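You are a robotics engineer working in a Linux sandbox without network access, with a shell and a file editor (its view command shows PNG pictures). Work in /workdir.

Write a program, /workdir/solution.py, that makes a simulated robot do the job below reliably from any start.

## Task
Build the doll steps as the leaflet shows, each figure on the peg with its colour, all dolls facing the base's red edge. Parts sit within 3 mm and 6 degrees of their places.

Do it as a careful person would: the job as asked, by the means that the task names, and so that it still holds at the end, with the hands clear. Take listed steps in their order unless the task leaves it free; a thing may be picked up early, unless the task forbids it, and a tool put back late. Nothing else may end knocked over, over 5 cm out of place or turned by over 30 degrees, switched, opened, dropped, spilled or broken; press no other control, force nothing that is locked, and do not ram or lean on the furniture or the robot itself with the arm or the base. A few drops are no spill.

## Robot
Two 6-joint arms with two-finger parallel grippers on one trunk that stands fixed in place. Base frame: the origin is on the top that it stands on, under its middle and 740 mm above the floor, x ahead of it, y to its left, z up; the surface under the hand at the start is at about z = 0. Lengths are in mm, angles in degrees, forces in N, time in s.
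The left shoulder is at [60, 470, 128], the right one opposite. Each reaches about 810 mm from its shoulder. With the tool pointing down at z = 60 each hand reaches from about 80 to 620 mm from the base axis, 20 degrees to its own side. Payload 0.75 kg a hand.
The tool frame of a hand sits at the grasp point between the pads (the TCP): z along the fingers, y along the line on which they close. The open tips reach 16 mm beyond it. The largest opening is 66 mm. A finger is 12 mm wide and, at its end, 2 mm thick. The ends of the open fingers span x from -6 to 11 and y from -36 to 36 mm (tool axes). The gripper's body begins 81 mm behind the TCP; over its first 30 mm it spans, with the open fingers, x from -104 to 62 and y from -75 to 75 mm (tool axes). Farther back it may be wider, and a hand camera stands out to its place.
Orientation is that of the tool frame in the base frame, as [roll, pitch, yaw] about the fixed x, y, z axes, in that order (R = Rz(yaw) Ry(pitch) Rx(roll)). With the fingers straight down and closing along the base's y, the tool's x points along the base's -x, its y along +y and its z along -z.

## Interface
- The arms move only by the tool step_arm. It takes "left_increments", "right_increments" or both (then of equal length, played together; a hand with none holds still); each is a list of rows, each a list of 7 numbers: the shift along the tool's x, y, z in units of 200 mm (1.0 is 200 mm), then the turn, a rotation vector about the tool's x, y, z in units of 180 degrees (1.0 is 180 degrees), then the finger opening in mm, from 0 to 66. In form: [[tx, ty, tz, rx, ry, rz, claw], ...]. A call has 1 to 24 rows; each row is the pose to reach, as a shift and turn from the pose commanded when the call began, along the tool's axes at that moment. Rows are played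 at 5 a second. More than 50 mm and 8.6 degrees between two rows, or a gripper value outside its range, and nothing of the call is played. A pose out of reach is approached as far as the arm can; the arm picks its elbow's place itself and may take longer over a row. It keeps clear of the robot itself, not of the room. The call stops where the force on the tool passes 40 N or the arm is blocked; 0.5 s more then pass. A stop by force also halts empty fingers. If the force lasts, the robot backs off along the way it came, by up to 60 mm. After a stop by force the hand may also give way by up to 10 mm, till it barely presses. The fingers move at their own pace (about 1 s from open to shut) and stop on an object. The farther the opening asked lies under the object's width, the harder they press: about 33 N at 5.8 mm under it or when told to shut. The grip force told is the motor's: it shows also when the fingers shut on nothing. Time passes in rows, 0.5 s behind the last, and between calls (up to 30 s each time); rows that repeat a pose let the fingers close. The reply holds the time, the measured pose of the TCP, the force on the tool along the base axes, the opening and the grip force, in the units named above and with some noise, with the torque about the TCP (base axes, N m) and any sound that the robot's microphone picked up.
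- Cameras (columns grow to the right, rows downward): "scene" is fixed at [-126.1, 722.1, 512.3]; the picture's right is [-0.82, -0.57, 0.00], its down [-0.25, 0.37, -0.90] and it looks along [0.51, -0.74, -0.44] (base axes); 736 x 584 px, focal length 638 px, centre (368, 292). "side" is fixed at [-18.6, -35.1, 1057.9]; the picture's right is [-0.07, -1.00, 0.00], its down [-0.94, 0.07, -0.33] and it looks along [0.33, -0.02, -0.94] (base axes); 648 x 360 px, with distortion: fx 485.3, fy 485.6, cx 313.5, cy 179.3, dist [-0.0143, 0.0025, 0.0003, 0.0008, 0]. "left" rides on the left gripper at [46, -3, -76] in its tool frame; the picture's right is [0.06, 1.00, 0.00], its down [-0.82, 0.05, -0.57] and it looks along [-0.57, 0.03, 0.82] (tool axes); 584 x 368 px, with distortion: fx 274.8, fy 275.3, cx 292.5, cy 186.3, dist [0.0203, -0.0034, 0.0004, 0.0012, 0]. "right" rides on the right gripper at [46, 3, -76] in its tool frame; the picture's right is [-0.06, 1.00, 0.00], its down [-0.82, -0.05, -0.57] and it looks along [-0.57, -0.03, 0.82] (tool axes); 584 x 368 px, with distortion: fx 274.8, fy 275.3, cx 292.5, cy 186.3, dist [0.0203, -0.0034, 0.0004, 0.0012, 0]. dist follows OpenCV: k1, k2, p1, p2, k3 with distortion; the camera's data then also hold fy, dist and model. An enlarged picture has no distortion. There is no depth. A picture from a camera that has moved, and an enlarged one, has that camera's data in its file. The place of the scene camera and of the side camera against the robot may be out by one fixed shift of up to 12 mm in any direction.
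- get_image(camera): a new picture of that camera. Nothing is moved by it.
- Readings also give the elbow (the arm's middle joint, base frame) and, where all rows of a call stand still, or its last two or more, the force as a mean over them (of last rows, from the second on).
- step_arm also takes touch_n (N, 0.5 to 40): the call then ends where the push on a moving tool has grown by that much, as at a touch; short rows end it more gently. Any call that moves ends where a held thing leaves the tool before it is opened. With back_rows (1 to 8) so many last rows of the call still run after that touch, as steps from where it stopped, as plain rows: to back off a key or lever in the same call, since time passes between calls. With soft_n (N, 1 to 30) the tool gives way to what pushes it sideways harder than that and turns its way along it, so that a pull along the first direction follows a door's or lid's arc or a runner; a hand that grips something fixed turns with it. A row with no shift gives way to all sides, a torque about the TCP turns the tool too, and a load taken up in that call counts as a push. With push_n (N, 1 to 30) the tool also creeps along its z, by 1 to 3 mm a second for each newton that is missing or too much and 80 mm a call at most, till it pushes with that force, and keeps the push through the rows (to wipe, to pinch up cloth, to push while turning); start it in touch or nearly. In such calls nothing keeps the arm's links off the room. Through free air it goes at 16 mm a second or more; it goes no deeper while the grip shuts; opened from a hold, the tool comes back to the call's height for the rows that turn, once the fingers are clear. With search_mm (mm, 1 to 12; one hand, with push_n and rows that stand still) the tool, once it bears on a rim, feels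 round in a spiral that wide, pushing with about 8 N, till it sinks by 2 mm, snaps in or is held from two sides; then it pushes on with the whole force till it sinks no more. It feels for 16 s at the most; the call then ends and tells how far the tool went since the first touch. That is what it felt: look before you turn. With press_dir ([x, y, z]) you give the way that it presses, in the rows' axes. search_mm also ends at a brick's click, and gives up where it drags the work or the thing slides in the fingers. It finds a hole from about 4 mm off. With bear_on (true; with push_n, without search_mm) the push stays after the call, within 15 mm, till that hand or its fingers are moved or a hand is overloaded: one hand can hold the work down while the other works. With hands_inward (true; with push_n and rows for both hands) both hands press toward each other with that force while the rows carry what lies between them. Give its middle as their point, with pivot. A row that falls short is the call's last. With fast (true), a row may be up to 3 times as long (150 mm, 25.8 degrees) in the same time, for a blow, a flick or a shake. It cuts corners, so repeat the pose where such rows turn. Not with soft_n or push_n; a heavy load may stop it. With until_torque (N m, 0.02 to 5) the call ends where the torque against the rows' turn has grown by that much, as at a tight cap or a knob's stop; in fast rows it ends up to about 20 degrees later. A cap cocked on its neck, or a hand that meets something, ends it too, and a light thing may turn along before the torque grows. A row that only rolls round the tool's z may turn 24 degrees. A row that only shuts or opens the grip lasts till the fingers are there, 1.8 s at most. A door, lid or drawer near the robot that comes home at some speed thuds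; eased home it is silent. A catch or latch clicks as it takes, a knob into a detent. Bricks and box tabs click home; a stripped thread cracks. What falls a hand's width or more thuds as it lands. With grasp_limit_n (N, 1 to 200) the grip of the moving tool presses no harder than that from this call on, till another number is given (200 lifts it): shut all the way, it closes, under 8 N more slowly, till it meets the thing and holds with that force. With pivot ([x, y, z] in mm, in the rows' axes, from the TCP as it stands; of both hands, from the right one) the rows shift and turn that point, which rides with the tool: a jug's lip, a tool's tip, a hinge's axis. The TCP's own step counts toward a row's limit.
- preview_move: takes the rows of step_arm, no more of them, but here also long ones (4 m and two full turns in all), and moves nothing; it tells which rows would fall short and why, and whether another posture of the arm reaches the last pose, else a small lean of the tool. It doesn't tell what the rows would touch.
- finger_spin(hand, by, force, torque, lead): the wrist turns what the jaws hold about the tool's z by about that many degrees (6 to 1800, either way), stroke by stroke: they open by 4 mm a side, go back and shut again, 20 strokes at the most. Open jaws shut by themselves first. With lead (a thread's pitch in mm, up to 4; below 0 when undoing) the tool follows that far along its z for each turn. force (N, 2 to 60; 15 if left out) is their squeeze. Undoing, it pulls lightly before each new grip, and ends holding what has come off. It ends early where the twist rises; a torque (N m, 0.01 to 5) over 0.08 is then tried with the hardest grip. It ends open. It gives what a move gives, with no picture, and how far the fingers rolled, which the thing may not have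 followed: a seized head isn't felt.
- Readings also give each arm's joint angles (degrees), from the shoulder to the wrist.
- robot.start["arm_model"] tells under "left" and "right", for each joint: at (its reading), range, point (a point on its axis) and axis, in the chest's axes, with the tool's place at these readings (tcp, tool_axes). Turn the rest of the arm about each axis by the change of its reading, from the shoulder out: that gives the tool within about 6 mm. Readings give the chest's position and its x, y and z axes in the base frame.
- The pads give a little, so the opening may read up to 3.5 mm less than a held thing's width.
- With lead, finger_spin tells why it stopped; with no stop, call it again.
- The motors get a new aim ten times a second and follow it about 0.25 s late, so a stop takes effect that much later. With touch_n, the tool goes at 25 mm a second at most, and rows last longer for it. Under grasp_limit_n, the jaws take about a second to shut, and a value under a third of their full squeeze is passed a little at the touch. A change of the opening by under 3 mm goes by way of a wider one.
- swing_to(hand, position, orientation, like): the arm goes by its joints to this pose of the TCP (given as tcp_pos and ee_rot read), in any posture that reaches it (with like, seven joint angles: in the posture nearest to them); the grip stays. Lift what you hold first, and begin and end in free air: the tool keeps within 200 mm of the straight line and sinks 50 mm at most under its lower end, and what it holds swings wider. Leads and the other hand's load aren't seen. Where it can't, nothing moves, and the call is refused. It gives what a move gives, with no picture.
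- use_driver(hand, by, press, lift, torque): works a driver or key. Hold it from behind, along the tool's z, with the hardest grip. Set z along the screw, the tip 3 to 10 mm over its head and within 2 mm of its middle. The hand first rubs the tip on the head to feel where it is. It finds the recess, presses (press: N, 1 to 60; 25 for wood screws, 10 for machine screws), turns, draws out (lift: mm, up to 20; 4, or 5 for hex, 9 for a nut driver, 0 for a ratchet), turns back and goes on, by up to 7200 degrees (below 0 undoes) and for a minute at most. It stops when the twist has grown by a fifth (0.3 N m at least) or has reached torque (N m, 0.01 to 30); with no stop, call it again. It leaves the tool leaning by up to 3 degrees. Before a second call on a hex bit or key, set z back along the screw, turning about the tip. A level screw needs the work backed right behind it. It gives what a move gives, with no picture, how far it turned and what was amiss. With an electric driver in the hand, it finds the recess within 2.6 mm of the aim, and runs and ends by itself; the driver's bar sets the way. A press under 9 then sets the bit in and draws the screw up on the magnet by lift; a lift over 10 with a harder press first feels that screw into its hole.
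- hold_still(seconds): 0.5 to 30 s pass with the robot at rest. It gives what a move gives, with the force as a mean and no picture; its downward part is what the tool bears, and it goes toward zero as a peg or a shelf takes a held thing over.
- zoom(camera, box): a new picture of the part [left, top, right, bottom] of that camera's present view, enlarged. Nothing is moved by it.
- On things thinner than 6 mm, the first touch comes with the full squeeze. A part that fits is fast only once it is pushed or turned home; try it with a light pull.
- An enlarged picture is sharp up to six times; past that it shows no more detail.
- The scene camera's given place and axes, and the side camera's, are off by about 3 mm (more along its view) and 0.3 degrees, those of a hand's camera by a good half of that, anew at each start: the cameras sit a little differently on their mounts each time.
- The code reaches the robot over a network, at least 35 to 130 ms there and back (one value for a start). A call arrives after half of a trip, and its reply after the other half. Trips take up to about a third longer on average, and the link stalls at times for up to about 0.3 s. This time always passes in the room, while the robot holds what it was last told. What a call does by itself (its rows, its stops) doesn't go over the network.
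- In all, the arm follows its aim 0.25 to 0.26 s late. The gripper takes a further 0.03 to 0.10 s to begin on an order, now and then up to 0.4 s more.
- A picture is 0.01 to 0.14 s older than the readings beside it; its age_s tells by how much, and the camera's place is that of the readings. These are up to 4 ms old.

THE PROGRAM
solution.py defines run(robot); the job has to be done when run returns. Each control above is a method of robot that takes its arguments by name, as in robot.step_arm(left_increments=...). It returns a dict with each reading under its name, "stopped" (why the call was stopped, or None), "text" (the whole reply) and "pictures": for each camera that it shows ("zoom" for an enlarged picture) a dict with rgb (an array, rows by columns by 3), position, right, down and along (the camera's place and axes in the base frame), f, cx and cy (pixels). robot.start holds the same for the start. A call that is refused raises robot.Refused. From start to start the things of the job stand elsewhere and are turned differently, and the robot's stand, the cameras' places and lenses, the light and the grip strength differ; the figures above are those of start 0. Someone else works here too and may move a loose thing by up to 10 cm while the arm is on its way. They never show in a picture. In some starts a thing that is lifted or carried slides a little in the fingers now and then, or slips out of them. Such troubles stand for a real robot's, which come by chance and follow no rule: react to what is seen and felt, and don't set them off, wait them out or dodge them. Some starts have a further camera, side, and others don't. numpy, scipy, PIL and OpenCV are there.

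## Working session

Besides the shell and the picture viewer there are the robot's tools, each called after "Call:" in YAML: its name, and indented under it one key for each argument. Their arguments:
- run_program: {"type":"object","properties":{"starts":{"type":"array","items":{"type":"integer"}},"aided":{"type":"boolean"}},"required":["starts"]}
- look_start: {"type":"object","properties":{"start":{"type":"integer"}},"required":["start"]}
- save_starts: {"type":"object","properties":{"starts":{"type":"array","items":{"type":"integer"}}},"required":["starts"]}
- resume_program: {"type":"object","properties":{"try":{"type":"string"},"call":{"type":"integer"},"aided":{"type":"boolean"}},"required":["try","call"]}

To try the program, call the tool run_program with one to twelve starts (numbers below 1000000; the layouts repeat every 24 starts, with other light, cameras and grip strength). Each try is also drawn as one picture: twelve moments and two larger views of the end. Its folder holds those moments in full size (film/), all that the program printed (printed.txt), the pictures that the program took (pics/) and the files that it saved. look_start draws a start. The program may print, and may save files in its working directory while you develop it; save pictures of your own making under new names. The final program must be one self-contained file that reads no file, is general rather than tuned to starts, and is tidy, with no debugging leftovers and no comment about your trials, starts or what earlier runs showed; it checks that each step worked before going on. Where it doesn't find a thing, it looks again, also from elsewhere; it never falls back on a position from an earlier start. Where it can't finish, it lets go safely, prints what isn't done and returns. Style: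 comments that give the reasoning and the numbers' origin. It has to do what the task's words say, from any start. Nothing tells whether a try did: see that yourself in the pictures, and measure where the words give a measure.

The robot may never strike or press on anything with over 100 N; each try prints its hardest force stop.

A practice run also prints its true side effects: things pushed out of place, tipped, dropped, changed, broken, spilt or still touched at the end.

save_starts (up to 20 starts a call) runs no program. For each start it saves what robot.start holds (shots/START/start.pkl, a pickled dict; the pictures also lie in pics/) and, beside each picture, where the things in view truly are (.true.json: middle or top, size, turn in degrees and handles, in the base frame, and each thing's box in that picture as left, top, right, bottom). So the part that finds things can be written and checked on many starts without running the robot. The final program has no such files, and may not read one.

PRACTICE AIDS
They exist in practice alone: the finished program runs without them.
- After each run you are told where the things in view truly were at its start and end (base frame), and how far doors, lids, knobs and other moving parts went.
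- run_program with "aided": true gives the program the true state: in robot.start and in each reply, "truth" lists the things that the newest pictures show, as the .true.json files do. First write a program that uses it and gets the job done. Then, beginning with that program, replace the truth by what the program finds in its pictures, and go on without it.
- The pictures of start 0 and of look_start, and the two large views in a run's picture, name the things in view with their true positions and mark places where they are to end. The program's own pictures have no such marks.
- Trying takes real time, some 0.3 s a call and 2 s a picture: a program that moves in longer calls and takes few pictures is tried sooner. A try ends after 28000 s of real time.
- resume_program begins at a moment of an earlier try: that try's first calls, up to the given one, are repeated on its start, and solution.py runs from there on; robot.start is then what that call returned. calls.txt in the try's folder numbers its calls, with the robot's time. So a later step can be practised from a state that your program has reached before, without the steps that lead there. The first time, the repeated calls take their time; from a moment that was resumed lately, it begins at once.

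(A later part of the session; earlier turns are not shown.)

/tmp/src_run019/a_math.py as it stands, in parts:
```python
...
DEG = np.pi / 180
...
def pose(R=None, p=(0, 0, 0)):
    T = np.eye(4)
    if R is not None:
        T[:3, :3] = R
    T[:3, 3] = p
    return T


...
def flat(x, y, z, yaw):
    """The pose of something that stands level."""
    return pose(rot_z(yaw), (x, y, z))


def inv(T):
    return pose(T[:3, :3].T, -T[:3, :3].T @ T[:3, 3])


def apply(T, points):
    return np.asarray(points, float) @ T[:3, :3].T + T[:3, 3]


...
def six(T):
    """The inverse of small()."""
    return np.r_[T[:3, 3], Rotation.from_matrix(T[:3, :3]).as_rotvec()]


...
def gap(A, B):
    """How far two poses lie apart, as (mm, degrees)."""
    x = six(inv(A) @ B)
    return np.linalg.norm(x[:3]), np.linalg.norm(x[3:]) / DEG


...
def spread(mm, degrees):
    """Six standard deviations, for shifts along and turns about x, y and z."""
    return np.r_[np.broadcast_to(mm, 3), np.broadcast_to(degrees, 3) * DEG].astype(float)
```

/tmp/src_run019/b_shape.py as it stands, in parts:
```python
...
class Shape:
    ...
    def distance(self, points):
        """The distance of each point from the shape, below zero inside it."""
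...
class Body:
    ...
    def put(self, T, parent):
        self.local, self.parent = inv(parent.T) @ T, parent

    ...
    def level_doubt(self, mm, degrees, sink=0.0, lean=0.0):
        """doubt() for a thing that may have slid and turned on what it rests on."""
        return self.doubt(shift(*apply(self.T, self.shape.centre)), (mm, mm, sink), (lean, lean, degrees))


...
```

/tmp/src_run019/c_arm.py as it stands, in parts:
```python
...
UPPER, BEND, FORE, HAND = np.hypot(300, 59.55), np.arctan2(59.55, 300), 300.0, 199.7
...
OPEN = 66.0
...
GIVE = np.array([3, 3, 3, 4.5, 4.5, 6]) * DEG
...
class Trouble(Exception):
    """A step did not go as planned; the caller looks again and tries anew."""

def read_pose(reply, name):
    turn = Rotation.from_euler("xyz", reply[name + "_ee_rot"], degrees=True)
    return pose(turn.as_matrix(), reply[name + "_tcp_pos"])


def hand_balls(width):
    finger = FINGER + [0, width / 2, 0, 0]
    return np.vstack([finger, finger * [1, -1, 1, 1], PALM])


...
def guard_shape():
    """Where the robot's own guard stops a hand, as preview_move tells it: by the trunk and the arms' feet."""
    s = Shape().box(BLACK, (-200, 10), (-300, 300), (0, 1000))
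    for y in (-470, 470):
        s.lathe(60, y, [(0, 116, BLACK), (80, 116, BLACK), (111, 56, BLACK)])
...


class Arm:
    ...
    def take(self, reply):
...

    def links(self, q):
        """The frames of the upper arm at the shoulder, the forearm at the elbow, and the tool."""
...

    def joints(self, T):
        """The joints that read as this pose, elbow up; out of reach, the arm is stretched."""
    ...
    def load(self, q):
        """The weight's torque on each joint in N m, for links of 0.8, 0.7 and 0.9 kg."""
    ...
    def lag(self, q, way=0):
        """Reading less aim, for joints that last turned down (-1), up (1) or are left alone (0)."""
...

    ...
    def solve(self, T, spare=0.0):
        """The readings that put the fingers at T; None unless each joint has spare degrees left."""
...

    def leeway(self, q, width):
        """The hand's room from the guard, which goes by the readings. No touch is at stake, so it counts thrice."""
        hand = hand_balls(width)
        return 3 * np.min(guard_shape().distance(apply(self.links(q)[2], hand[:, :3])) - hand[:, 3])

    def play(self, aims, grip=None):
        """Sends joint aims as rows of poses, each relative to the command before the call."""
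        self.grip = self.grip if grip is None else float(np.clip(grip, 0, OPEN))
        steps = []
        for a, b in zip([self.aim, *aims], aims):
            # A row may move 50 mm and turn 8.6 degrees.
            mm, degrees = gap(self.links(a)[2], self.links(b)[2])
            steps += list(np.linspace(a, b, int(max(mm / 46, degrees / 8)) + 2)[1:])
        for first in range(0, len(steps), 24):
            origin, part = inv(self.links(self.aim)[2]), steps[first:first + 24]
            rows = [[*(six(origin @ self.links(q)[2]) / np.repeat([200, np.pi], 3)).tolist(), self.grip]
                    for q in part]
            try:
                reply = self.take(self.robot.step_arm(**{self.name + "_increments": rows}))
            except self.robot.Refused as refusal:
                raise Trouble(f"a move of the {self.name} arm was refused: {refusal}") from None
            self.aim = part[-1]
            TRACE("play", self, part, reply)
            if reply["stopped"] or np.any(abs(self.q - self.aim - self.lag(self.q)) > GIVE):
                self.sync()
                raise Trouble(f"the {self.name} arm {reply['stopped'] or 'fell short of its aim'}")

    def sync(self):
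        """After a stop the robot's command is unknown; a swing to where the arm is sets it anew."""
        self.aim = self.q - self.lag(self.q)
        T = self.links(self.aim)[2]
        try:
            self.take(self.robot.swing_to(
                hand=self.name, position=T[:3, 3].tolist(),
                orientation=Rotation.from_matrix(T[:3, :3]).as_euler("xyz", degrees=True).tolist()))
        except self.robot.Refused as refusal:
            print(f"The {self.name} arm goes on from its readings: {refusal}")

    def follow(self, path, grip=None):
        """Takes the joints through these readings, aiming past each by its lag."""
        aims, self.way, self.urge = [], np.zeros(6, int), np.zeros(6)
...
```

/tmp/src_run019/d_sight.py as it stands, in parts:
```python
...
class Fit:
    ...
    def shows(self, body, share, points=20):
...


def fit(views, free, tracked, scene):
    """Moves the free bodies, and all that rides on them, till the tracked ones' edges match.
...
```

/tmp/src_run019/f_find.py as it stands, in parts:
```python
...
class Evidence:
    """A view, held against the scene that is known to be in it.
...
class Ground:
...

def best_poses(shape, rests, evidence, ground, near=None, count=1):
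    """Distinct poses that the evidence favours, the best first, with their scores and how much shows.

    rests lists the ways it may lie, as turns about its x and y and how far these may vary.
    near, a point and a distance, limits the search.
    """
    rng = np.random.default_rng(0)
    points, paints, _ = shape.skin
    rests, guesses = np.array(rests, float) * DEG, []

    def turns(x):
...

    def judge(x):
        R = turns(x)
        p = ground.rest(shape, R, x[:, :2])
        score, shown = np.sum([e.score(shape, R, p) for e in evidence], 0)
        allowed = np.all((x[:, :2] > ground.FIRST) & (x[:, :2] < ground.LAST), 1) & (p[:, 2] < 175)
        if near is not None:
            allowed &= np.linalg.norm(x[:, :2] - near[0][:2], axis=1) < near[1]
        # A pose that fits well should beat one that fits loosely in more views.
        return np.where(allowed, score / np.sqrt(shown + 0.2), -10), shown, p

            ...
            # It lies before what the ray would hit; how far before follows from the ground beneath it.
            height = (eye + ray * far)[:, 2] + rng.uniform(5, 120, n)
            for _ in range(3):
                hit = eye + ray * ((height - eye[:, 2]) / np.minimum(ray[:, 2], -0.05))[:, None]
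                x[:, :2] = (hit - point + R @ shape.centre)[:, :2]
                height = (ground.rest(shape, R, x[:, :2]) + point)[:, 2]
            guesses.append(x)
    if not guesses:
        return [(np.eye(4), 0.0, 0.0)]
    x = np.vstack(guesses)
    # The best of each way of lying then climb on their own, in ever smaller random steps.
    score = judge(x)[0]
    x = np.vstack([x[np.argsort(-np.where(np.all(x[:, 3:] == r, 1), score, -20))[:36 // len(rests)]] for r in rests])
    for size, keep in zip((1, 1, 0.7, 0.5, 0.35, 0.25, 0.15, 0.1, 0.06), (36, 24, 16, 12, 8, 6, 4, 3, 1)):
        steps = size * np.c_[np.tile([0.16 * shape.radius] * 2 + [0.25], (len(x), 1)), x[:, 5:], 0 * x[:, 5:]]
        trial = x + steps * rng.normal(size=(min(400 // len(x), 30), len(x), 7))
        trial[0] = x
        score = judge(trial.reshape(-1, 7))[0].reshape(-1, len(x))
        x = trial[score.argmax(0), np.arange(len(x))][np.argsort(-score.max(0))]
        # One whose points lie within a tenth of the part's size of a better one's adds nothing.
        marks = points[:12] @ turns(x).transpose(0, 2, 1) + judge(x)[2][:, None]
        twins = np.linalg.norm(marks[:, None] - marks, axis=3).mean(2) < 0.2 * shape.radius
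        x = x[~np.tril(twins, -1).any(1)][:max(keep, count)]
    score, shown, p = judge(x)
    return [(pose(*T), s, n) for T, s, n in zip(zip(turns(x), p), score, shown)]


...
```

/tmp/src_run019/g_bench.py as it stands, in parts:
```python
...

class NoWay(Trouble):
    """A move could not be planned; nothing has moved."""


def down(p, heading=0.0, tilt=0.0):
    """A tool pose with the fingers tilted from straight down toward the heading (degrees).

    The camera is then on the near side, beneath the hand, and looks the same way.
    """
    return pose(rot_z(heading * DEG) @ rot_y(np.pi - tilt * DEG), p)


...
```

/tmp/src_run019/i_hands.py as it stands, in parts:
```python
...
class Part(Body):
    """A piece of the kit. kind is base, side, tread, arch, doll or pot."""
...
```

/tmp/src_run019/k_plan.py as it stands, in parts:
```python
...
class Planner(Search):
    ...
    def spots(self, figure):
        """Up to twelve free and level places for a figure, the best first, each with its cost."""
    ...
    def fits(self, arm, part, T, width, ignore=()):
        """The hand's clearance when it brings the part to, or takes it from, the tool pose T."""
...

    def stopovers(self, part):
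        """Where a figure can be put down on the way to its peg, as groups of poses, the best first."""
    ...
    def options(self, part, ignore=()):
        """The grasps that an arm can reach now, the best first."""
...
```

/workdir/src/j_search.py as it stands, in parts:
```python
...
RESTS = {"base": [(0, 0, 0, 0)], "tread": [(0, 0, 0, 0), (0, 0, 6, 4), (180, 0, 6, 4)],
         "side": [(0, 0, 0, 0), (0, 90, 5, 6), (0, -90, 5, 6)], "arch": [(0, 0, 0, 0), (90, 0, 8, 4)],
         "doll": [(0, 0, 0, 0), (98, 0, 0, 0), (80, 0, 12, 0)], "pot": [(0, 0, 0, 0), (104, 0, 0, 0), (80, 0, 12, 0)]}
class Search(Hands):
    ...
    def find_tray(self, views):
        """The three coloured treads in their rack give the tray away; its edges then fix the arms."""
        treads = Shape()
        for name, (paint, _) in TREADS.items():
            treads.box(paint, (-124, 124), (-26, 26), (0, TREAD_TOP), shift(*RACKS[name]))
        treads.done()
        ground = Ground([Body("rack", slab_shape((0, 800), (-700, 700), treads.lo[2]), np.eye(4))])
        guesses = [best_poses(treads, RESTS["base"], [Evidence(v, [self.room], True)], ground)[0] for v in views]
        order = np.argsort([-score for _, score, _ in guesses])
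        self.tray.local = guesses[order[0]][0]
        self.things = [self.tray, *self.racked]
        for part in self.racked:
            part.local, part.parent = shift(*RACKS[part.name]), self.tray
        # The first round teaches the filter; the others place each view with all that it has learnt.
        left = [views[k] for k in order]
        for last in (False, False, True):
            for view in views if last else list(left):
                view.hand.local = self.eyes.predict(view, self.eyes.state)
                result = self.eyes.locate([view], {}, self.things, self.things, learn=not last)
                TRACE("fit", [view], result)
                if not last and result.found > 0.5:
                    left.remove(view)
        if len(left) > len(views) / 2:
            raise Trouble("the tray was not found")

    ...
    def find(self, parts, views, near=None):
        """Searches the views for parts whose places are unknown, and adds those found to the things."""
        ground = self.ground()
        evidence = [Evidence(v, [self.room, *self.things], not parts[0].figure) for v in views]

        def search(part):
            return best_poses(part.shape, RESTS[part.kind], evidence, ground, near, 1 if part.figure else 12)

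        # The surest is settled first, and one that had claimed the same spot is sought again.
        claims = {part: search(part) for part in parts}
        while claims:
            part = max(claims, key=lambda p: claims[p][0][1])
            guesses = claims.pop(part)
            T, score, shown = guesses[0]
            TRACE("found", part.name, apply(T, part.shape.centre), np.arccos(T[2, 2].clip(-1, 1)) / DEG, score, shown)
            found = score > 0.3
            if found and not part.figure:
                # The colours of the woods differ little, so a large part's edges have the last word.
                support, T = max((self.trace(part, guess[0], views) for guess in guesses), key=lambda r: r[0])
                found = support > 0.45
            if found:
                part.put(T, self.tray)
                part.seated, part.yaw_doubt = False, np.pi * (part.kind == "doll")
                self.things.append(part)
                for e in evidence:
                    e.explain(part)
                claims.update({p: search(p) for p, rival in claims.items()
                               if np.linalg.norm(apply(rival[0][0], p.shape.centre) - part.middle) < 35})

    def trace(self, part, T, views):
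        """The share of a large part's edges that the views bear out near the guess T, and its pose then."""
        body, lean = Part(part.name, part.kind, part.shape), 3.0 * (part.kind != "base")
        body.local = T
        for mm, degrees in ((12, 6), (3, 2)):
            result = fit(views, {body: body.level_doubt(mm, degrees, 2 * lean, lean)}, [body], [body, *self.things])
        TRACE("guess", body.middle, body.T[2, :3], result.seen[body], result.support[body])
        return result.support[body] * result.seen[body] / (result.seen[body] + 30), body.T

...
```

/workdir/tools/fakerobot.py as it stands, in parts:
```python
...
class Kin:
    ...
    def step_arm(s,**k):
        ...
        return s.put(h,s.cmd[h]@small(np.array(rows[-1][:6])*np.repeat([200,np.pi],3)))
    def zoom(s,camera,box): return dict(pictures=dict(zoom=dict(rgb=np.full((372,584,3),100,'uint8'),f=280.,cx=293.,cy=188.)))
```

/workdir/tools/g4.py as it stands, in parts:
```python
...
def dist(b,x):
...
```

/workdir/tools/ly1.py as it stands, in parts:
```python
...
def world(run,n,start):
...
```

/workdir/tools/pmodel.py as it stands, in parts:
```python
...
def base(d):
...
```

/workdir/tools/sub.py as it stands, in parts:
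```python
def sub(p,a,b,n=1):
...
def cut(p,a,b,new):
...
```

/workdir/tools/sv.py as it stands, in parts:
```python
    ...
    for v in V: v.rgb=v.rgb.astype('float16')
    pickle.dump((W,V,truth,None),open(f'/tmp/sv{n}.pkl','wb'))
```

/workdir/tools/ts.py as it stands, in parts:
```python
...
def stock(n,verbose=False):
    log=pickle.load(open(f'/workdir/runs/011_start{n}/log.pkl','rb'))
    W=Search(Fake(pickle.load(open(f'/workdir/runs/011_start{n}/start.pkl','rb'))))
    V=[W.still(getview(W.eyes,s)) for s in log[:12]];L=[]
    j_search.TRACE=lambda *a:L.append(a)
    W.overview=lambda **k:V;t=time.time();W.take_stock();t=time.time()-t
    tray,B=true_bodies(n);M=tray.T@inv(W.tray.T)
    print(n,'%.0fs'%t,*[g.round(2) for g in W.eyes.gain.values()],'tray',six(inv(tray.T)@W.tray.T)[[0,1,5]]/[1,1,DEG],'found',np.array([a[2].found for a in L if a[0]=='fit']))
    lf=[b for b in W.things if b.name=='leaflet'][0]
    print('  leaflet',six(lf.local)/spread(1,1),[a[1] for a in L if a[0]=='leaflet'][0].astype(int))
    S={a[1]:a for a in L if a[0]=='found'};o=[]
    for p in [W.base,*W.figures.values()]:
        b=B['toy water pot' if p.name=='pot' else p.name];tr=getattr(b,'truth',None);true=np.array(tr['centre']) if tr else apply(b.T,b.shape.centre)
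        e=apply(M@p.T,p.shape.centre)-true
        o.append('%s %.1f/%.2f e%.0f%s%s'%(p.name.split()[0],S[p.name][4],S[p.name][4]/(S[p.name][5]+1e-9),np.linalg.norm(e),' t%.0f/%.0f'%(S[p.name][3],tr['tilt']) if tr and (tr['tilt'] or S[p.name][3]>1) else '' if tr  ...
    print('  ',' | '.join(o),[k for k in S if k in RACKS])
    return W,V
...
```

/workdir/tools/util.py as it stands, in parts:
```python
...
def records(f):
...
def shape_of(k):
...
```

```bash
cd /workdir; python3 tools/tr.py 019_52 400 4400 +take +aside +found +noway +TROUBLE | cut -c1-150 | head -90
```

```text
408 aside blue doll [310. -265. 18.] -80.65 1.00
454 found orange doll [122.04 115.17 11.81] 97.48 0.98 0.49
467 take orange doll left [-0. -10.88 25.93 -50.54 50.54 79.33] 3.15
507 aside orange doll [136.52 -131.09 16.26] -11.68 -0.13
545 take red doll right [0. 0. 50. -154.32 63.92 34.21] 0.75
567 aside red doll [310. -475. 0.] -91.15 1.00
667 take first side right [0. 15. 55. -115.23 115.23 22.4 ] 0.00
755 take second side right [0. 15. 55. -115.23 115.23 22.4 ] 0.00
974 TROUBLE second side the second side does not go in
979 aside second side [423.63 -183.94 18. ] -89.20 1.00
1026 take second side right [0. 15. 55. -115.23 115.23 22.4 ] 0.00
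1113 take green tread left [0. 0. 13. -1.23 159.86 6.98] 0.50
1206 take yellow tread left [0. 0. 11. 0. 160. 0.] 0.00
1289 take red tread left [0. 0. 11. 0. 160. 0.] 0.00
1377 take arch left [0. 0. 94. 0. 158. 0.] 0.00
1447 take black doll right [0. 0. 50. -154.32 63.92 34.21] 0.75
1473 aside black doll [310. -355. 18.] -65.30 1.00
1493 take black doll right [0. 0. 50. -108.54 108.54 32.15] 0.80
1564 take pot right [0. 0. 23. -108.54 108.54 32.15] 0.80
1644 take red doll right [0. 0. 50. -123.64 94.87 36.62] 1.05
1736 found orange doll [131.75 -163.48 12.24] 95.99 0.97 0.57
1749 take orange doll right [-0. -12. 31. -69.28 -69.28 -69.28] 2.95
1777 aside orange doll [136.85 -146.12 15.99] -12.94 -0.12
1804 found orange doll [133.46 -175.25 12.21] 99.36 0.86 0.58
1815 take orange doll right [-0. -9. 31. -69.28 -69.28 -69.28] 2.45
1849 aside orange doll [136.84 -146.15 16.08] -13.73 -0.13
1878 found orange doll [130. -173.32 12.74] 94.20 0.96 0.59
1892 take orange doll right [-0. -12. 31. -69.28 -69.28 -69.28] 2.95
1921 aside orange doll [136.85 -146.1 15.94] -14.13 -0.11
1950 found orange doll [130.48 -173.89 11.83] 98.00 1.07 0.58
1963 take orange doll right [-0. -12. 31. -69.28 -69.28 -69.28] 2.95
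1992 aside orange doll [136.85 -146.13 16.01] -13.78 -0.12
2018 found orange doll [130.81 -173.74 11.83] 98.00 0.78 0.59
2030 take orange doll right [-0. -12. 31. -69.28 -69.28 -69.28] 2.95
2058 aside orange doll [136.84 -146.15 16.2 ] -13.24 -0.13
2087 found orange doll [131.96 -173.98 11.83] 98.00 0.77 0.59
2101 take orange doll right [-0. -9. 31. -69.28 -69.28 -69.28] 2.45
2128 aside orange doll [136.84 -146.14 16.04] -14.24 -0.13
2152 found orange doll [129.62 -172.54 11.83] 98.00 0.75 0.59
2165 take orange doll right [-0. -12. 31. -69.28 -69.28 -69.28] 2.95
2194 aside orange doll [136.84 -146.16 16.21] -12.43 -0.13
2228 found orange doll [131.84 -175.21 11.83] 98.00 0.67 0.59
2242 take orange doll right [-0. -9. 31. -69.28 -69.28 -69.28] 2.45
2271 aside orange doll [136.85 -146.13 16. ] -13.24 -0.12
2308 found orange doll [131.07 -173.52 11.83] 98.00 0.80 0.59
2321 take orange doll right [-0. -9. 31. -69.28 -69.28 -69.28] 2.45
2361 aside orange doll [136.85 -146.11 15.95] -13.16 -0.12
2394 found orange doll [130.21 -174.06 12.42] 95.33 1.03 0.58
2407 take orange doll right [-0. -12. 31. -69.28 -69.28 -69.28] 2.95
2451 aside orange doll [136.84 -146.14 16.03] -14.11 -0.13
2486 found orange doll [129.53 -173.27 11.83] 98.00 1.08 0.57
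2501 take orange doll right [-0. -12. 31. -69.28 -69.28 -69.28] 2.95
2541 aside orange doll [136.85 -146.11 15.96] -13.56 -0.12
2585 found orange doll [133.04 -174. 11.83] 98.00 0.78 0.59
2600 take orange doll right [-0. -9. 31. -69.28 -69.28 -69.28] 2.45
2643 aside orange doll [136.84 -146.14 16.05] -13.33 -0.13
2676 found orange doll [133.04 -173.56 15.72] 87.77 0.86 0.60
2687 take orange doll right [-0. -9. 31. -69.28 -69.28 -69.28] 2.45
2721 aside orange doll [136.84 -146.16 16.23] -13.37 -0.13
2750 found orange doll [129.88 -172.89 11.83] 98.00 1.03 0.58
2762 take orange doll right [-0. -12. 31. -69.28 -69.28 -69.28] 2.95
2796 aside orange doll [136.84 -146.14 16.03] -14.22 -0.13
2820 take green doll right [0. 0. 50. -113.44 113.44 25.15] 0.00
2932 take purple doll right [0. 0. 50. -128.81 98.84 28.56] 0.25
3069 found white doll [383.45 -414.74 11.83] 98.00 1.06 0.59
3076 take white doll right [-0. -5.3 33.82 -89.35 89.35 53.68] -0.50
3110 aside white doll [370. -340. 18.] -127.25 1.00
3152 take white doll right [0. 0. 50. -113.44 113.44 25.15] 0.00
3238 take pink doll right [0. 0. 50. -113.44 113.44 25.15] 0.00
3362 TROUBLE blue doll the blue doll is not where it was
3391 found blue doll [315.55 -333.26 47.9 ] 0.00 1.27 0.61
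3408 take blue doll right [0. 0. 50. -113.44 113.44 25.15] 0.00
3501 take yellow doll right [0. 0. 50. -113.44 113.44 25.15] 0.00
3670 found orange doll [132.93 -173.57 12.24] 99.47 0.87 0.53
3682 take orange doll right [-0. -9. 31. -69.28 -69.28 -69.28] 2.45
3715 aside orange doll [250.72 -164.83 34. ] -31.44 -0.12
3767 found orange doll [238.13 -188.21 29.83] 98.00 0.74 0.53
3776 take orange doll right [-0. -10.6 36.63 -89.35 89.35 53.68] 2.00
3811 aside orange doll [235. -190. 18.] -92.01 1.00
3865 take orange doll right [0. 0. 50. -113.44 113.44 25.15] 0.00
```

```bash
cd /workdir/tools; cat dry2.py; cat > ly2.py <<'EOF'
from ly1 import *
j=world('019_start52',214,52);d=j.figures[ORANGE]
for b in j.things: print(b.name,b.T[:3,3].round(),round(b.T[2,2],1),end=' | ')
j.base.seated=True
print()
o=j.options(d);print(len(o))
for a,g in o[:12]: print(a.name,g.cost,six(g.T)/spread(1,1),g.spin/DEG)
print([ (round(c,1),p) for c,p in j.spots(d)])
print([len(g) for g in j.stopovers(d)])
spin = np.arctan2(-d.T[2, 0], d.T[2, 1]) + np.pi
for tilt in (44,52,62):
    T=d.T@flat(0,0,0,spin)@down((0,0,31),90,tilt)@flat(0,0,-9,0)
    q=j.right.solve(T);print(tilt,None if q is None else q/DEG,j.fits(j.right,d,T,41),j.right.joints(T)/DEG)
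EOF
python3 ly2.py
```

```text
"whole job on a kinematic stand-in with perfect sight: dry2.py starts..."
import os;os.environ["OMP_NUM_THREADS"]="1"
from util import *
from fakerobot import Kin
import c_arm,l_job,j_search,i_hands,g_bench,k_plan
from l_job import *
c_arm.LAG[:]=0
LOG=[]
for m in(l_job,j_search,i_hands,g_bench,k_plan): m.TRACE=lambda *a:LOG.append(a)
class Rb(Kin):
    class Refused(Exception): pass
    def hold_still(s,seconds): return s.r
class R:
    found=1
    def shows(s,*a): return True
class Dry(Job):
    def take_stock(s):
        n=s.n;tray,B=true_bodies(n);s.tray.local=tray.T;s.things=[s.tray];rng=np.random.default_rng(n)
        S=sorted([B['side1'],B['side2']],key=lambda b:-b.T[1,3]);B['first side'],B['second side']=S;B['pot']=B['toy water pot'];G=Ground([s.room,s.tray])
        for p in [s.base,*s.racked,*s.figures.values()]:
            b=B[p.name];p.put(b.T,s.tray);t=getattr(b,'truth',None)
            if t and t['tilt']:
                Rm=rot_z(rng.uniform(0,6.3))@rot_x(t['tilt']*DEG);p.put(pose(Rm,G.rest(p.shape,Rm[None],np.array([t['centre'][:2]]))[0]),s.tray)
            s.things.append(p)
        s.things.append(Body('leaflet',leaflet_shape(),shift(-200,212,0)@pose(rot_x(-33*DEG)),s.tray));s.overview(False)
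    def measure(s,*a): return R()
    def read_face(s,arm,d): d.yaw_doubt=1.5*DEG*(d.kind=='doll')
    def find(s,parts,*a): s.things+=parts
    def pick(s,a,p,g): s.robot.want=g.width;Job.pick(s,a,p,g)
if __name__=='__main__':
  for n in map(int,sys.argv[1:]):
    LOG.clear();rb=Rb(n);t=time.time();j=Dry(rb);j.n=n;j.build()
    for a in j.arms: j.park(a)
    o=[]
    for a in LOG:
        if a[0]=='take': o.append(a[1][:3]+('L' if a[2]=='left' else '')+'%.1f'%a[4])
        if a[0]=='aside': o.append('>(%d,%d%s)'%(*a[2][:2],'' if a[4]>.9 else ' lying'))
        if a[0]=='detour': o.append('~%d'%a[2])
        if a[0]=='stroke': o.append('B%s%d/%d'%(a[1][0],a[2],a[3]))
        if a[0] in('TROUBLE','noway'): o.append('!'+str(a[-1]))
    print(n,'%.0fs'%(time.time()-t),'rows',rb.rows,'missing',[p.name for p in j.places if not p.seated],' '.join(o).replace(' >','>'),flush=True)
tray [331.  53.  -0.] 1.0 | base [317.  46.  18.] 1.0 | first side [222. 105.  30.] 1.0 | second side [413. -13.  30.] 1.0 | green tread [289.   0.  65.] 1.0 | yellow tread [317.  46. 102.] 1.0 | red tread [347.  91. 138.] 1.0 | arch [356. 106. 146.] 1.0 | blue doll [ 310. -268.   18.] 1.0 | purple doll [171. -97.   0.] 1.0 | pink doll [ 385. -524.    0.] 1.0 | orange doll [ 139. -146.   18.] -0.2 | yellow doll [ 237. -193.   18.] 1.0 | pot [344.  86. 146.] 1.0 | green doll [ 383. -317.   18.] 1.0 | white doll [ 413. -428.   19.] -0.2 | red doll [287. 120. 146.] 1.0 | black doll [400.  51. 146.] 1.0 | leaflet [544. 228.  -0.] 0.9 | 
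178
right 2.4471975511965978 [ -0.    -9.    31.   -69.28 -69.28 -69.28] 180.5629959197083
right 2.9471975511965978 [ -0.   -12.    31.   -69.28 -69.28 -69.28] 180.5629959197083
right 1.9471975511965978 [ -0.    -6.    31.   -69.28 -69.28 -69.28] 180.5629959197083
right 3.147197551196598 [ -0.    -9.    31.   -69.28 -69.28 -69.28] 180.5629959197083
right 3.647197551196598 [ -0.   -12.    31.   -69.28 -69.28 -69.28] 180.5629959197083
right 3.6971975511965978 [ -0.    -8.16  27.2  -50.54 -50.54 -79.33] 180.5629959197083
right 2.647197551196598 [ -0.    -6.    31.   -69.28 -69.28 -69.28] 180.5629959197083
right 4.197197551196598 [ -0.   -10.88  25.93 -50.54 -50.54 -79.33] 180.5629959197083
right 3.1971975511965978 [ -0.    -5.44  28.46 -50.54 -50.54 -79.33] 180.5629959197083
right 3.4000000000000004 [ -0.   -12.    31.   -69.28  69.28  69.28] 165.5629959197083
right 4.397197551196598 [ -0.    -8.16  27.2  -50.54 -50.54 -79.33] 180.5629959197083
right 4.447197551196598 [ -0.    -6.89  25.21 -39.04 -39.04 -83.72] 180.5629959197083
[(np.float64(0.4), array([ 130., -175.,    0.])), (np.float64(1.0), array([ 325., -175.,   18.])), (np.float64(1.0), array([ 295., -355.,   18.])), (np.float64(1.1), array([ 160., -235.,    0.])), (np.float64(1.1), array([ 310., -475.,    0.])), (np.float64(1.2), array([ 220., -280.,   18.])), (np.float64(1.2), array([ 475., -475.,    0.])), (np.float64(1.2), array([ 400., -235.,   18.])), (np.float64(1.3), array([ 265., -115.,   18.])), (np.float64(1.5), array([ 250., -325.,   18.])), (np.float64(1.5), array([ 280., -415.,    0.])), (np.float64(1.5), array([ 490., -415.,    0.]))]
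[127, 17, 60]
44 None -100.0 [  77.01    1.74  166.01 -178.66   42.67   -0.35]
52 None -100.0 [  76.88   -4.82  161.96 -178.26   24.07   -0.92]
62 None -100.0 [  76.73   -7.97  155.66 -173.88    4.64   -5.45]
```

```bash
cd /workdir/tools; grep -n "^198[35] SHORT\|^2080 SHORT" ../runs/019_start58/trace.txt | cut -c100-700; cat > ly3.py <<'EOF'
from ly1 import *
j=world('019_start58',234,58);d=j.figures[ORANGE];a=j.right
for name,aims,q,force,way,held in records('/workdir/runs/019_start58/plays.pkl'):
    if abs(q-aims[-1])[1]>7*DEG and q[2]>150*DEG:
        print(force,len(aims))
        for x in (q,*aims):
            T=a.links(x)[2];h=hand_balls(41);P=apply(T,h[:,:3]);dist=guard_shape().distance(P)-h[:,3];k=dist.argmin()
            print(x/DEG,T[:3,3],'leeway %.0f'%(dist.min()),h[k],P[k],'wrist',T[:3,3]-HAND*T[:3,2], 'x',T[:3,0])
EOF
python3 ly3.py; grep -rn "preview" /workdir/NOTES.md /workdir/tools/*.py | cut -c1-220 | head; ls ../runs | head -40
```

```text
21] time: 982.3 | left_tcp_pos: [229.5, 151.9, 211.4] | left_ee_rot: [174.1, 62.5, 129.5] | left_contact_force: [0.4, 0.1, -0.6] | left_wrist_torque: [-0.02, -0.02, 0.02] | left_grip_width: 65.5 | left_grasp_force: 0.1 | left_joint angles: [77.9, -25.4, 0.0, 139.2, -76.0, 30.8, 88.0] | left_elbow: [44.2, 543.0, 425.0] | right_tcp_pos: [287.6, -444.6, 67.3] | right_ee_rot: [178.6, -36.5, -25.2] | right_contact_force: [0.3, 0.2, 2.2] | right_wris
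2 -83.07] time: 983.4 | left_tcp_pos: [229.5, 151.9, 211.4] | left_ee_rot: [174.1, 62.5, 129.5] | left_contact_force: [0.0, -0.6, -0.2] | left_wrist_torque: [-0.01, -0.02, 0.01] | left_grip_width: 65.5 | left_grasp_force: 0.1 | left_joint angles: [77.9, -25.4, 0.0, 139.2, -76.0, 30.8, 88.0] | left_elbow: [44.2, 543.0, 425.0] | right_tcp_pos: [292.9, -448.3, 63.0] | right_ee_rot: [178.8, -36.6, -25.8] | right_contact_force: [-0.4, -0.7, 1.0] | right_w
9 -83.47] time: 1057.7 | left_tcp_pos: [194.7, 188.3, 234.6] | left_ee_rot: [174.1, 62.4, 129.6] | left_contact_force: [-0.4, 0.6, 0.2] | left_wrist_torque: [-0.01, 0.0, -0.01] | left_grip_width: 65.5 | left_grasp_force: 0.1 | left_joint angles: [87.6, -36.5, 0.0, 141.5, -65.5, 42.5, 79.1] | left_elbow: [54.8, 600.1, 405.1] | right_tcp_pos: [287.9, -443.4, 63.9] | right_ee_rot: [178.8, -36.0, -25.6] | right_contact_force: [-0.3, 1.3, 2.0] | right_wri
[-0.4 -0.7  1. ] 5
[ 31.21 -25.02 157.28 -52.84  39.92 -83.07] [ 292.9 -448.3   63. ] leeway 5 [ -91.    0. -124.   29.] [ 161.71 -382.    108.27] wrist [ 187.55 -392.72  223.29] x [ 0.72 -0.35  0.6 ]
[ 31.87 -24.09 157.7  -54.39  39.48 -80.76] [ 292.64 -446.94   59.41] leeway 2 [ -91.    0. -124.   29.] [ 161.17 -380.81  104.14] wrist [ 186.67 -391.26  219.26] x [ 0.72 -0.35  0.6 ]
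[ 30.56 -21.4  158.04 -58.07  37.27 -77.  ] [ 296.94 -449.27   51.46] leeway -2 [ -91.    0. -124.   29.] [ 165.8  -382.19   95.71] wrist [ 190.85 -392.74  210.92] x [ 0.72 -0.35  0.6 ]
[ 29.3  -18.6  158.28 -62.23  35.27 -72.74] [ 301.25 -451.61   43.52] leeway -4 [ -91.    0. -124.   29.] [ 170.44 -383.57   87.29] wrist [ 195.03 -394.22  202.59] x [ 0.71 -0.36  0.6 ]
[ 28.09 -15.72 158.43 -66.88  33.54 -67.97] [ 305.57 -453.95   35.59] leeway -2 [ -91.    0. -124.   29.] [ 175.09 -384.97   78.87] wrist [ 199.22 -395.7   194.26] x [ 0.71 -0.36  0.61]
[ 28.09 -15.72 158.43 -66.88  33.54 -67.97] [ 305.57 -453.95   35.59] leeway -2 [ -91.    0. -124.   29.] [ 175.09 -384.97   78.87] wrist [ 199.22 -395.7   194.26] x [ 0.71 -0.36  0.61]
[0.  0.8 1.5] 5
[ 31.8  -23.54 157.2  -53.84  39.72 -80.15] [ 293.6 -446.4   59.2] leeway 4 [ -91.    0. -124.   29.] [ 163.5  -378.17  104.74] wrist [ 189.04 -389.99  219.71] x [ 0.72 -0.36  0.59]
[ 32.4  -23.   157.54 -54.78  39.76 -78.57] [ 292.5  -446.02   56.81] leeway 2 [ -91.    0. -124.   29.] [ 162.4  -377.52  101.94] wrist [ 187.83 -388.87  216.99] x [ 0.72 -0.36  0.6 ]
[ 30.93 -20.67 157.94 -58.32  37.49 -75.59] [ 296.76 -448.74   49.66] leeway -2 [ -91.    0. -124.   29.] [ 166.51 -380.12   94.2 ] wrist [ 191.58 -391.17  209.35] x [ 0.71 -0.36  0.6 ]
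[ 29.49 -18.24 158.25 -62.36  35.41 -72.11] [ 301.02 -451.46   42.52] leeway -3 [ -91.    0. -124.   29.] [ 170.63 -382.74   86.45] wrist [ 195.32 -393.47  201.72] x [ 0.71 -0.36  0.6 ]
[ 28.09 -15.71 158.47 -66.9   33.56 -68.11] [ 305.3  -454.2    35.39] leeway -2 [ -91.    0. -124.   29.] [ 174.75 -385.37   78.7 ] wrist [ 199.07 -395.78  194.08] x [ 0.71 -0.36  0.61]
[ 28.09 -15.71 158.47 -66.9   33.56 -68.11] [ 305.3  -454.2    35.39] leeway -2 [ -91.    0. -124.   29.] [ 174.75 -385.37   78.7 ] wrist [ 199.07 -395.78  194.08] x [ 0.71 -0.36  0.61]
[-0.3  1.3  2. ] 5
[ 33.21 -25.76 157.23 -50.96  41.39 -83.47] [ 287.9 -443.4   63.9] leeway 6 [ -91.    0. -124.   29.] [ 156.91 -377.76  110.71] wrist [ 183.87 -388.92  225.43] x [ 0.73 -0.35  0.59]
[ 31.74 -23.39 157.6  -54.33  39.06 -80.34] [ 292.87 -446.13   57.09] leeway 2 [ -91.    0. -124.   29.] [ 161.96 -379.64  102.89] wrist [ 188.08 -390.76  217.81] x [ 0.72 -0.35  0.59]
[ 30.45 -20.94 157.96 -57.96  36.96 -76.85] [ 297.01 -448.76   49.82] leeway -2 [ -91.    0. -124.   29.] [ 166.24 -381.52   94.94] wrist [ 191.83 -392.51  209.98] x [ 0.72 -0.36  0.6 ]
[ 29.19 -18.39 158.24 -62.06  35.07 -72.88] [ 301.15 -451.4    42.56] leeway -4 [ -91.    0. -124.   29.] [ 170.53 -383.42   86.98] wrist [ 195.58 -394.27  202.16] x [ 0.72 -0.36  0.6 ]
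[ 27.96 -15.75 158.43 -66.63  33.41 -68.43] [ 305.31 -454.04   35.32] leeway -2 [ -91.    0. -124.   29.] [ 174.83 -385.33   79.02] wrist [ 199.34 -396.02  194.33] x [ 0.71 -0.36  0.6 ]
[ 27.96 -15.75 158.43 -66.63  33.41 -68.43] [ 305.31 -454.04   35.32] leeway -2 [ -91.    0. -124.   29.] [ 174.83 -385.33   79.02] wrist [ 199.34 -396.02  194.33] x [ 0.71 -0.36  0.6 ]
003_start5
004_start18
005_start0
006_start14
006_start15
007_start4
007_start7
008_start7
009_start14
009_start7
010_start11
010_start16
010_start2
010_start20
010_start22
011_start24
011_start26
011_start29
011_start31
011_start32
011_start37
011_start38
011_start45
012_start22
012_start38
013_start0
013_start2
013_start4
014_start14
014_start22
014_start38
014_start46
015_start0
015_start14
015_start18
015_start5
016_start5
017_start0
018_start1
018_start10
```

```bash
cd /workdir/tools; cat sub.py; cat > e1.py <<'EOF'
from sub import *
sub('j_search.py','''            return best_poses(part.shape, RESTS[part.kind], evidence, ground, near, 1 if part.figure else 12)
''','''            return best_poses(part.shape, RESTS[part.kind], evidence, ground, near)
''')
cut('j_search.py','''            T, score, shown = guesses[0]
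''','''                part.put(T, self.tray)
''','''            # Colours alone can mistake a part's ends, or one wood for another, so its edges have the last word.
            traced = [self.trace(part, T, views) for T, score in guesses if score > 0.2]
            support, T = max(traced, key=lambda t: t[0], default=(0, None))
            TRACE("found", part.name, apply(guesses[0][0], part.shape.centre), guesses[0][1], support,
                  *(() if T is None else (apply(T, part.shape.centre), np.arccos(T[2, 2].clip(-1, 1)) / DEG)))
            if support > 0.45:
''')
cut('j_search.py','''    def trace(self, part, T, views):''','''        TRACE("guess"''','''    def trace(self, part, T, views):
        """The share of a part's edges that the views bear out near the guess T, and its pose then."""
        body = Part(part.name, part.kind, part.shape)
        body.local = T
        lean = 0 if part is self.base or part.figure and body.upright else 3
        for mm, degrees, sink in ((3, 6, lean / 2), (1.5, 3, lean / 4)) if part.figure else ((12, 6, 2 * lean), (3, 2, 2 * lean)):
            result = fit(views, {body: body.level_doubt(mm, degrees, sink, lean)}, [body], [body, *self.things])
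''')
sub('j_search.py','''        TRACE("guess", body.middle, body.T[2, :3], result.seen[body], result.support[body])
''','')
sub('j_search.py','''np.argsort([-score for _, score, _ in guesses])''','''np.argsort([-score for _, score in guesses])''')
sub('f_find.py','''def best_poses(shape, rests, evidence, ground, near=None, count=1):
    """Distinct poses that the evidence favours, the best first, with their scores and how much shows.
''','''def best_poses(shape, rests, evidence, ground, near=None, count=12):
    """So many distinct poses that the evidence favours, the best first, with their scores.
''')
sub('f_find.py','''-10), shown, p''','''-10), p''')
sub('f_find.py','''[(np.eye(4), 0.0, 0.0)]''','''[(np.eye(4), 0.0)]''')
sub('f_find.py','''judge(x)[2][:, None]''','''judge(x)[1][:, None]''')
sub('f_find.py','''    score, shown, p = judge(x)
    return [(pose(*T), s, n) for T, s, n in zip(zip(turns(x), p), score, shown)]''','''    return [(pose(R, p), score) for R, score, p in zip(turns(x), *judge(x))]''')
sub('j_search.py','''[Evidence(v, [self.room], True)], ground)[0] for v in views]''','''[Evidence(v, [self.room], True)], ground, count=1)[0]
                   for v in views]''')
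EOF
python3 e1.py; sed -n '/def find(self/,/def take_stock/p' ../src/j_search.py
cat > ts6.py <<'EOF'
from ts import *
for n in map(int,sys.argv[1:]):
    W,V,truth,_=pickle.load(open(f'/tmp/sv{n}.pkl','rb'))
    for v in V: v.rgb=v.rgb.astype('float32');v.gain=W.eyes.gain[v.arm]
    L=[];j_search.TRACE=lambda *a:L.append(a);t=time.time()
    for k,p in W.figures.items(): p.shape=shape_of(p.name)
    W.find(list(W.figures.values()),V);S={a[1]:a for a in L if a[0]=='found'};o=[]
    for p in W.figures.values():
        a=S[p.name];e0=np.linalg.norm(a[2]-truth[p.name][0]);e=np.linalg.norm(a[5]-truth[p.name][0]);tl=truth[p.name][1]
        o.append('%s %.1f/%.2f e%.0f>%.0f%s%s'%(p.name[:3],a[3],a[4],e0,e,' t%.0f/%.0f'%(a[6],tl) if tl or a[6]>1 else '',' <<<<<' if e>10 or a[4]<.5 else ''))
    print(n,'%.0fs'%(time.time()-t),' | '.join(o))
EOF
./p2.sh ts6.py
```

```text
def sub(p,a,b,n=1):
    p='/workdir/'+(p if '/' in p else 'src/'+p);s=open(p).read();assert a in s,(p,a);open(p,'w').write(s.replace(a,b,n))
def cut(p,a,b,new):
    "replace from the text a up to (not including) the text b"
    p='/workdir/'+(p if '/' in p else 'src/'+p);s=open(p).read();i=s.index(a);j=s.index(b,i) if b else len(s);open(p,'w').write(s[:i]+new+s[j:])
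    def find(self, parts, views, near=None):
        """Searches the views for parts whose places are unknown, and adds those found to the things."""
        ground = self.ground()
        evidence = [Evidence(v, [self.room, *self.things], not parts[0].figure) for v in views]

        def search(part):
            return best_poses(part.shape, RESTS[part.kind], evidence, ground, near)

        # The surest is settled first, and one that had claimed the same spot is sought again.
        claims = {part: search(part) for part in parts}
        while claims:
            part = max(claims, key=lambda p: claims[p][0][1])
            guesses = claims.pop(part)
            # Colours alone can mistake a part's ends, or one wood for another, so its edges have the last word.
            traced = [self.trace(part, T, views) for T, score in guesses if score > 0.2]
            support, T = max(traced, key=lambda t: t[0], default=(0, None))
            TRACE("found", part.name, apply(guesses[0][0], part.shape.centre), guesses[0][1], support,
                  *(() if T is None else (apply(T, part.shape.centre), np.arccos(T[2, 2].clip(-1, 1)) / DEG)))
            if support > 0.45:
                part.put(T, self.tray)
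                part.seated, part.yaw_doubt = False, np.pi * (part.kind == "doll")
                self.things.append(part)
                for e in evidence:
                    e.explain(part)
                claims.update({p: search(p) for p, rival in claims.items()
                               if np.linalg.norm(apply(rival[0][0], p.shape.centre) - part.middle) < 35})

    def trace(self, part, T, views):
        """The share of a part's edges that the views bear out near the guess T, and its pose then."""
        body = Part(part.name, part.kind, part.shape)
        body.local = T
        lean = 0 if part is self.base or part.figure and body.upright else 3
        for mm, degrees, sink in ((3, 6, lean / 2), (1.5, 3, lean / 4)) if part.figure else ((12, 6, 2 * lean), (3, 2, 2 * lean)):
            result = fit(views, {body: body.level_doubt(mm, degrees, sink, lean)}, [body], [body, *self.things])
        return result.support[body] * result.seen[body] / (result.seen[body] + 30), body.T

    def take_stock(self):
24 24s blu 2.0/0.73 e5>2 | pur 1.2/0.61 e2>2 | pin 1.9/0.69 e3>2 | ora 2.2/0.69 e3>0 | yel 2.1/0.58 e3>4 | pot 1.7/0.73 e4>3 t104/104 | gre 1.6/0.63 e4>3 t98/98 | whi 1.8/0.59 e3>4 | red 1.8/0.72 e3>3 | bla 1.2/0.62 e3>2
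26 24s blu 1.8/0.60 e3>1 | pur 1.5/0.62 e1>2 | pin 1.6/0.49 e5>6 t94/98 <<<<< | ora 1.5/0.63 e1>2 | yel 1.3/0.46 e6>2 <<<<< | pot 2.6/0.48 e2>4 <<<<< | gre 1.8/0.65 e2>1 | whi 1.5/0.69 e1>0 | red 1.4/0.59 e1>3 | bla 2.2/0.70 e4>1
29 24s blu 1.8/0.68 e1>2 | pur 2.0/0.67 e3>1 | pin 1.0/0.69 e4>2 | ora 1.6/0.72 e3>3 | yel 1.3/0.72 e3>3 | pot 1.5/0.52 e3>1 | gre 1.6/0.63 e3>2 | whi 1.5/0.71 e0>1 | red 2.5/0.73 e2>1 | bla 1.9/0.71 e3>1
31 24s blu 1.2/0.64 e3>1 | pur 2.2/0.76 e2>1 | pin 2.0/0.64 e1>2 | ora 1.5/0.70 e4>2 | yel 2.1/0.71 e3>1 | pot 1.8/0.38 e1>4 <<<<< | gre 1.0/0.60 e4>3 | whi 0.9/0.65 e3>549 <<<<< | red 1.7/0.69 e2>2 t99/98 | bla 2.0/0.67 e3>1
32 25s blu 2.0/0.66 e13>2 t99/98 | pur 1.6/0.66 e4>1 t99/98 | pin 2.2/0.69 e2>1 | ora 2.3/0.57 e3>4 | yel 1.3/0.59 e3>1 | pot 1.9/0.59 e2>1 | gre 1.3/0.60 e4>3 t99/98 | whi 1.6/0.71 e3>2 | red 2.4/0.80 e1>2 | bla 1.3/0.68 e3>2
37 23s blu 1.5/0.68 e3>2 t99/98 | pur 0.5/0.56 e2>1 | pin 2.1/0.62 e3>1 | ora 1.9/0.70 e2>1 | yel 1.1/0.61 e1>1 | pot 1.1/0.29 e4>5 <<<<< | gre 1.6/0.69 e2>2 | whi 1.9/0.61 e3>3 | red 1.4/0.53 e4>3 | bla 1.2/0.64 e3>3
38 24s blu 1.7/0.64 e1>1 | pur 1.7/0.75 e4>4 | pin 2.3/0.68 e3>1 | ora 2.0/0.66 e0>3 | yel 2.2/0.75 e2>3 t65/66 | pot 2.1/0.43 e2>4 <<<<< | gre 1.6/0.69 e2>1 | whi 1.4/0.67 e5>3 | red 1.8/0.65 e3>1 | bla 2.3/0.72 e2>2
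45 24s blu 2.3/0.66 e2>1 | pur 1.9/0.64 e2>2 | pin 1.3/0.65 e2>2 | ora 1.1/0.73 e5>3 t97/98 | yel 1.7/0.76 e3>2 | pot 1.7/0.53 e4>2 | gre 1.8/0.70 e3>2 | whi 2.6/0.74 e5>3 t74/75 | red 1.5/0.65 e4>1 | bla 2.2/0.70 e2>1
```

```bash
cd /workdir/tools; cat > e2.py <<'EOF'
from sub import *
cut('j_search.py','''            # Colours alone can mistake''','''                part.put(T, self.tray)
''','''            # Colours alone can mistake a part's ends, or one wood for another, so its edges have most of the say.
            traced = [(score, *self.trace(part, T, views)) for T, score in guesses if score > 0.1]
            score, support, T = max(traced, key=lambda t: (t[0] + 0.2) * t[1] ** 3, default=(0, 0, None))
            TRACE("found", part.name, apply(guesses[0][0], part.shape.centre), score, support,
                  *(() if T is None else (apply(T, part.shape.centre), np.arccos(T[2, 2].clip(-1, 1)) / DEG)))
            # A far figure shows few edges, but its colours are its own.
            if support > 0.45 or part.figure and score > 0.8:
''')
cut('j_search.py','''        for mm, degrees, sink in ((3, 6''','''        return result.support[body]''','''        for mm, degrees in ((3, 6), (1.5, 3)) if part.figure else ((12, 6), (3, 2)):
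            doubt = body.level_doubt(mm, degrees, lean * (0.4 if part.figure else 2), lean)
            result = fit(views, {body: doubt}, [body], [body, *self.things])
''')

# ---- arm: preview
sub('c_arm.py','''def read_pose(reply, name):''','''class NoWay(Trouble):
    """A move could not be planned, so it was not made."""


def read_pose(reply, name):''')
cut('g_bench.py','class NoWay(Trouble):','def down(','')
cut('c_arm.py','''    def leeway(self, q, width):''','''    def sync(self):''','''    def leeway(self, q, width):
        """The hand's room from the guard, which goes by the readings."""
        hand = hand_balls(width)
        return np.min(guard_shape().distance(apply(self.links(q)[2], hand[:, :3])) - hand[:, 3])

    def rows(self, aims):
        """Joint aims as rows of poses, each relative to the present command, if the robot can play them.

        Its guard would cut a move short without a word, and all later rows would then be off.
        """
        origin = inv(self.links(self.aim)[2])
        rows = [[*(six(origin @ self.links(q)[2]) / np.repeat([200, np.pi], 3)).tolist(), self.grip] for q in aims]
        rows = {self.name + "_increments": rows}
        text = self.robot.preview_move(**rows)["text"] if np.any(np.not_equal(aims, self.aim)) else ""
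        if "fall short" in text:
            TRACE("veto", self.name, self.aim / DEG, aims[-1] / DEG, text)
            raise NoWay(f"the {self.name} arm is not allowed there")
        return rows

    def play(self, aims, grip=None):
        """Takes the command through these joint aims, in calls of 24 rows at the most."""
        self.grip = self.grip if grip is None else float(np.clip(grip, 0, OPEN))
        steps = []
        for a, b in zip([self.aim, *aims], aims):
            # A row may move 50 mm and turn 8.6 degrees.
            mm, degrees = gap(self.links(a)[2], self.links(b)[2])
            steps += list(np.linspace(a, b, int(max(mm / 46, degrees / 8)) + 2)[1:])
        for first in range(0, len(steps), 24):
            part = steps[first:first + 24]
            try:
                reply = self.take(self.robot.step_arm(**self.rows(part)))
            except self.robot.Refused as refusal:
                raise Trouble(f"a move of the {self.name} arm was refused: {refusal}") from None
            self.aim = part[-1]
            TRACE("play", self, part, reply)
            if reply["stopped"] or np.any(abs(self.q - self.aim - self.lag(self.q)) > GIVE):
                self.sync()
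                raise Trouble(f"the {self.name} arm {reply['stopped'] or 'fell short of its aim'}")

''')
sub('tools/fakerobot.py','''    def zoom(''','''    def preview_move(s,**k): return dict(text='')
    def zoom(''')
EOF
python3 e2.py; ./p2.sh ts6.py; grep -rn "fall short" /workdir/runs/00*/printed.txt /workdir/runs/01*/printed.txt | cut -c1-420 | awk 'NR%40==1' | head -8
```

```text
24 23s blu 2.0/0.70 e5>3 | pur 1.0/0.61 e2>2 | pin 1.9/0.68 e3>2 | ora 1.9/0.69 e3>0 | yel 2.1/0.56 e3>2 | pot 1.7/0.73 e4>3 t104/104 | gre 1.6/0.63 e4>3 t98/98 | whi 1.8/0.59 e3>4 | red 1.8/0.71 e3>2 | bla 1.2/0.62 e3>2
26 23s blu 1.8/0.59 e3>1 | pur 1.5/0.62 e1>2 | pin 1.6/0.54 e5>6 t94/98 | ora 1.5/0.62 e1>2 | yel 1.3/0.46 e6>2 <<<<< | pot 2.5/0.48 e2>4 <<<<< | gre 1.7/0.65 e2>1 | whi 1.5/0.67 e1>1 | red 1.4/0.59 e1>3 | bla 2.2/0.70 e4>1
29 23s blu 1.8/0.66 e1>3 | pur 2.0/0.67 e3>1 | pin 1.0/0.68 e4>1 | ora 1.6/0.72 e3>3 | yel 1.3/0.72 e3>3 | pot 1.5/0.52 e3>1 | gre 1.5/0.63 e3>2 | whi 1.5/0.71 e0>1 | red 2.2/0.73 e2>1 | bla 1.8/0.69 e3>1
31 22s blu 1.2/0.64 e3>1 | pur 2.2/0.76 e2>1 | pin 2.0/0.64 e1>2 | ora 1.5/0.70 e4>3 | yel 2.1/0.71 e3>1 | pot 1.6/0.38 e1>4 <<<<< | gre 1.0/0.60 e4>3 | whi 0.6/0.65 e3>549 <<<<< | red 1.7/0.69 e2>2 t99/98 | bla 2.0/0.67 e3>1
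32 23s blu 1.8/0.66 e13>2 t99/98 | pur 1.6/0.67 e4>1 t99/98 | pin 2.2/0.69 e2>1 | ora 2.3/0.57 e3>4 | yel 1.2/0.59 e3>1 | pot 1.9/0.58 e2>1 | gre 1.3/0.59 e4>3 t99/98 | whi 1.6/0.71 e3>2 | red 2.3/0.80 e1>2 | bla 1.3/0.68 e3>2
37 22s blu 1.5/0.68 e3>2 t99/98 | pur 0.5/0.55 e2>1 | pin 2.1/0.62 e3>1 | ora 1.9/0.68 e2>1 | yel 1.1/0.61 e1>2 | pot 1.1/0.29 e4>5 <<<<< | gre 1.6/0.67 e2>2 | whi 1.9/0.61 e3>3 | red 1.4/0.53 e4>3 | bla 1.1/0.64 e3>3
38 24s blu 1.7/0.63 e1>2 | pur 1.6/0.75 e4>4 | pin 2.3/0.68 e3>1 | ora 2.0/0.66 e0>3 | yel 2.2/0.74 e2>3 t65/66 | pot 2.0/0.43 e2>4 <<<<< | gre 1.6/0.69 e2>1 | whi 1.3/0.68 e5>3 | red 1.5/0.65 e3>1 | bla 2.3/0.70 e2>2
45 24s blu 2.3/0.66 e2>1 | pur 1.9/0.64 e2>2 | pin 1.3/0.65 e2>2 | ora 1.1/0.72 e5>3 t97/98 | yel 1.7/0.74 e3>2 | pot 1.7/0.53 e4>1 | gre 1.8/0.70 e3>2 | whi 2.6/0.74 e5>3 t74/75 | red 1.5/0.65 e4>1 | bla 2.2/0.66 e2>1
/workdir/runs/005_start0/printed.txt:1:right hand would fall short: row 2 (row 2: joint 5 at its end (1 is at the shoulder); short by 440.0 mm and 0.0 degrees; no clear posture reaches the last pose from here) ['stopped', 'text', 'right hand would fall short', 'pictures']
```

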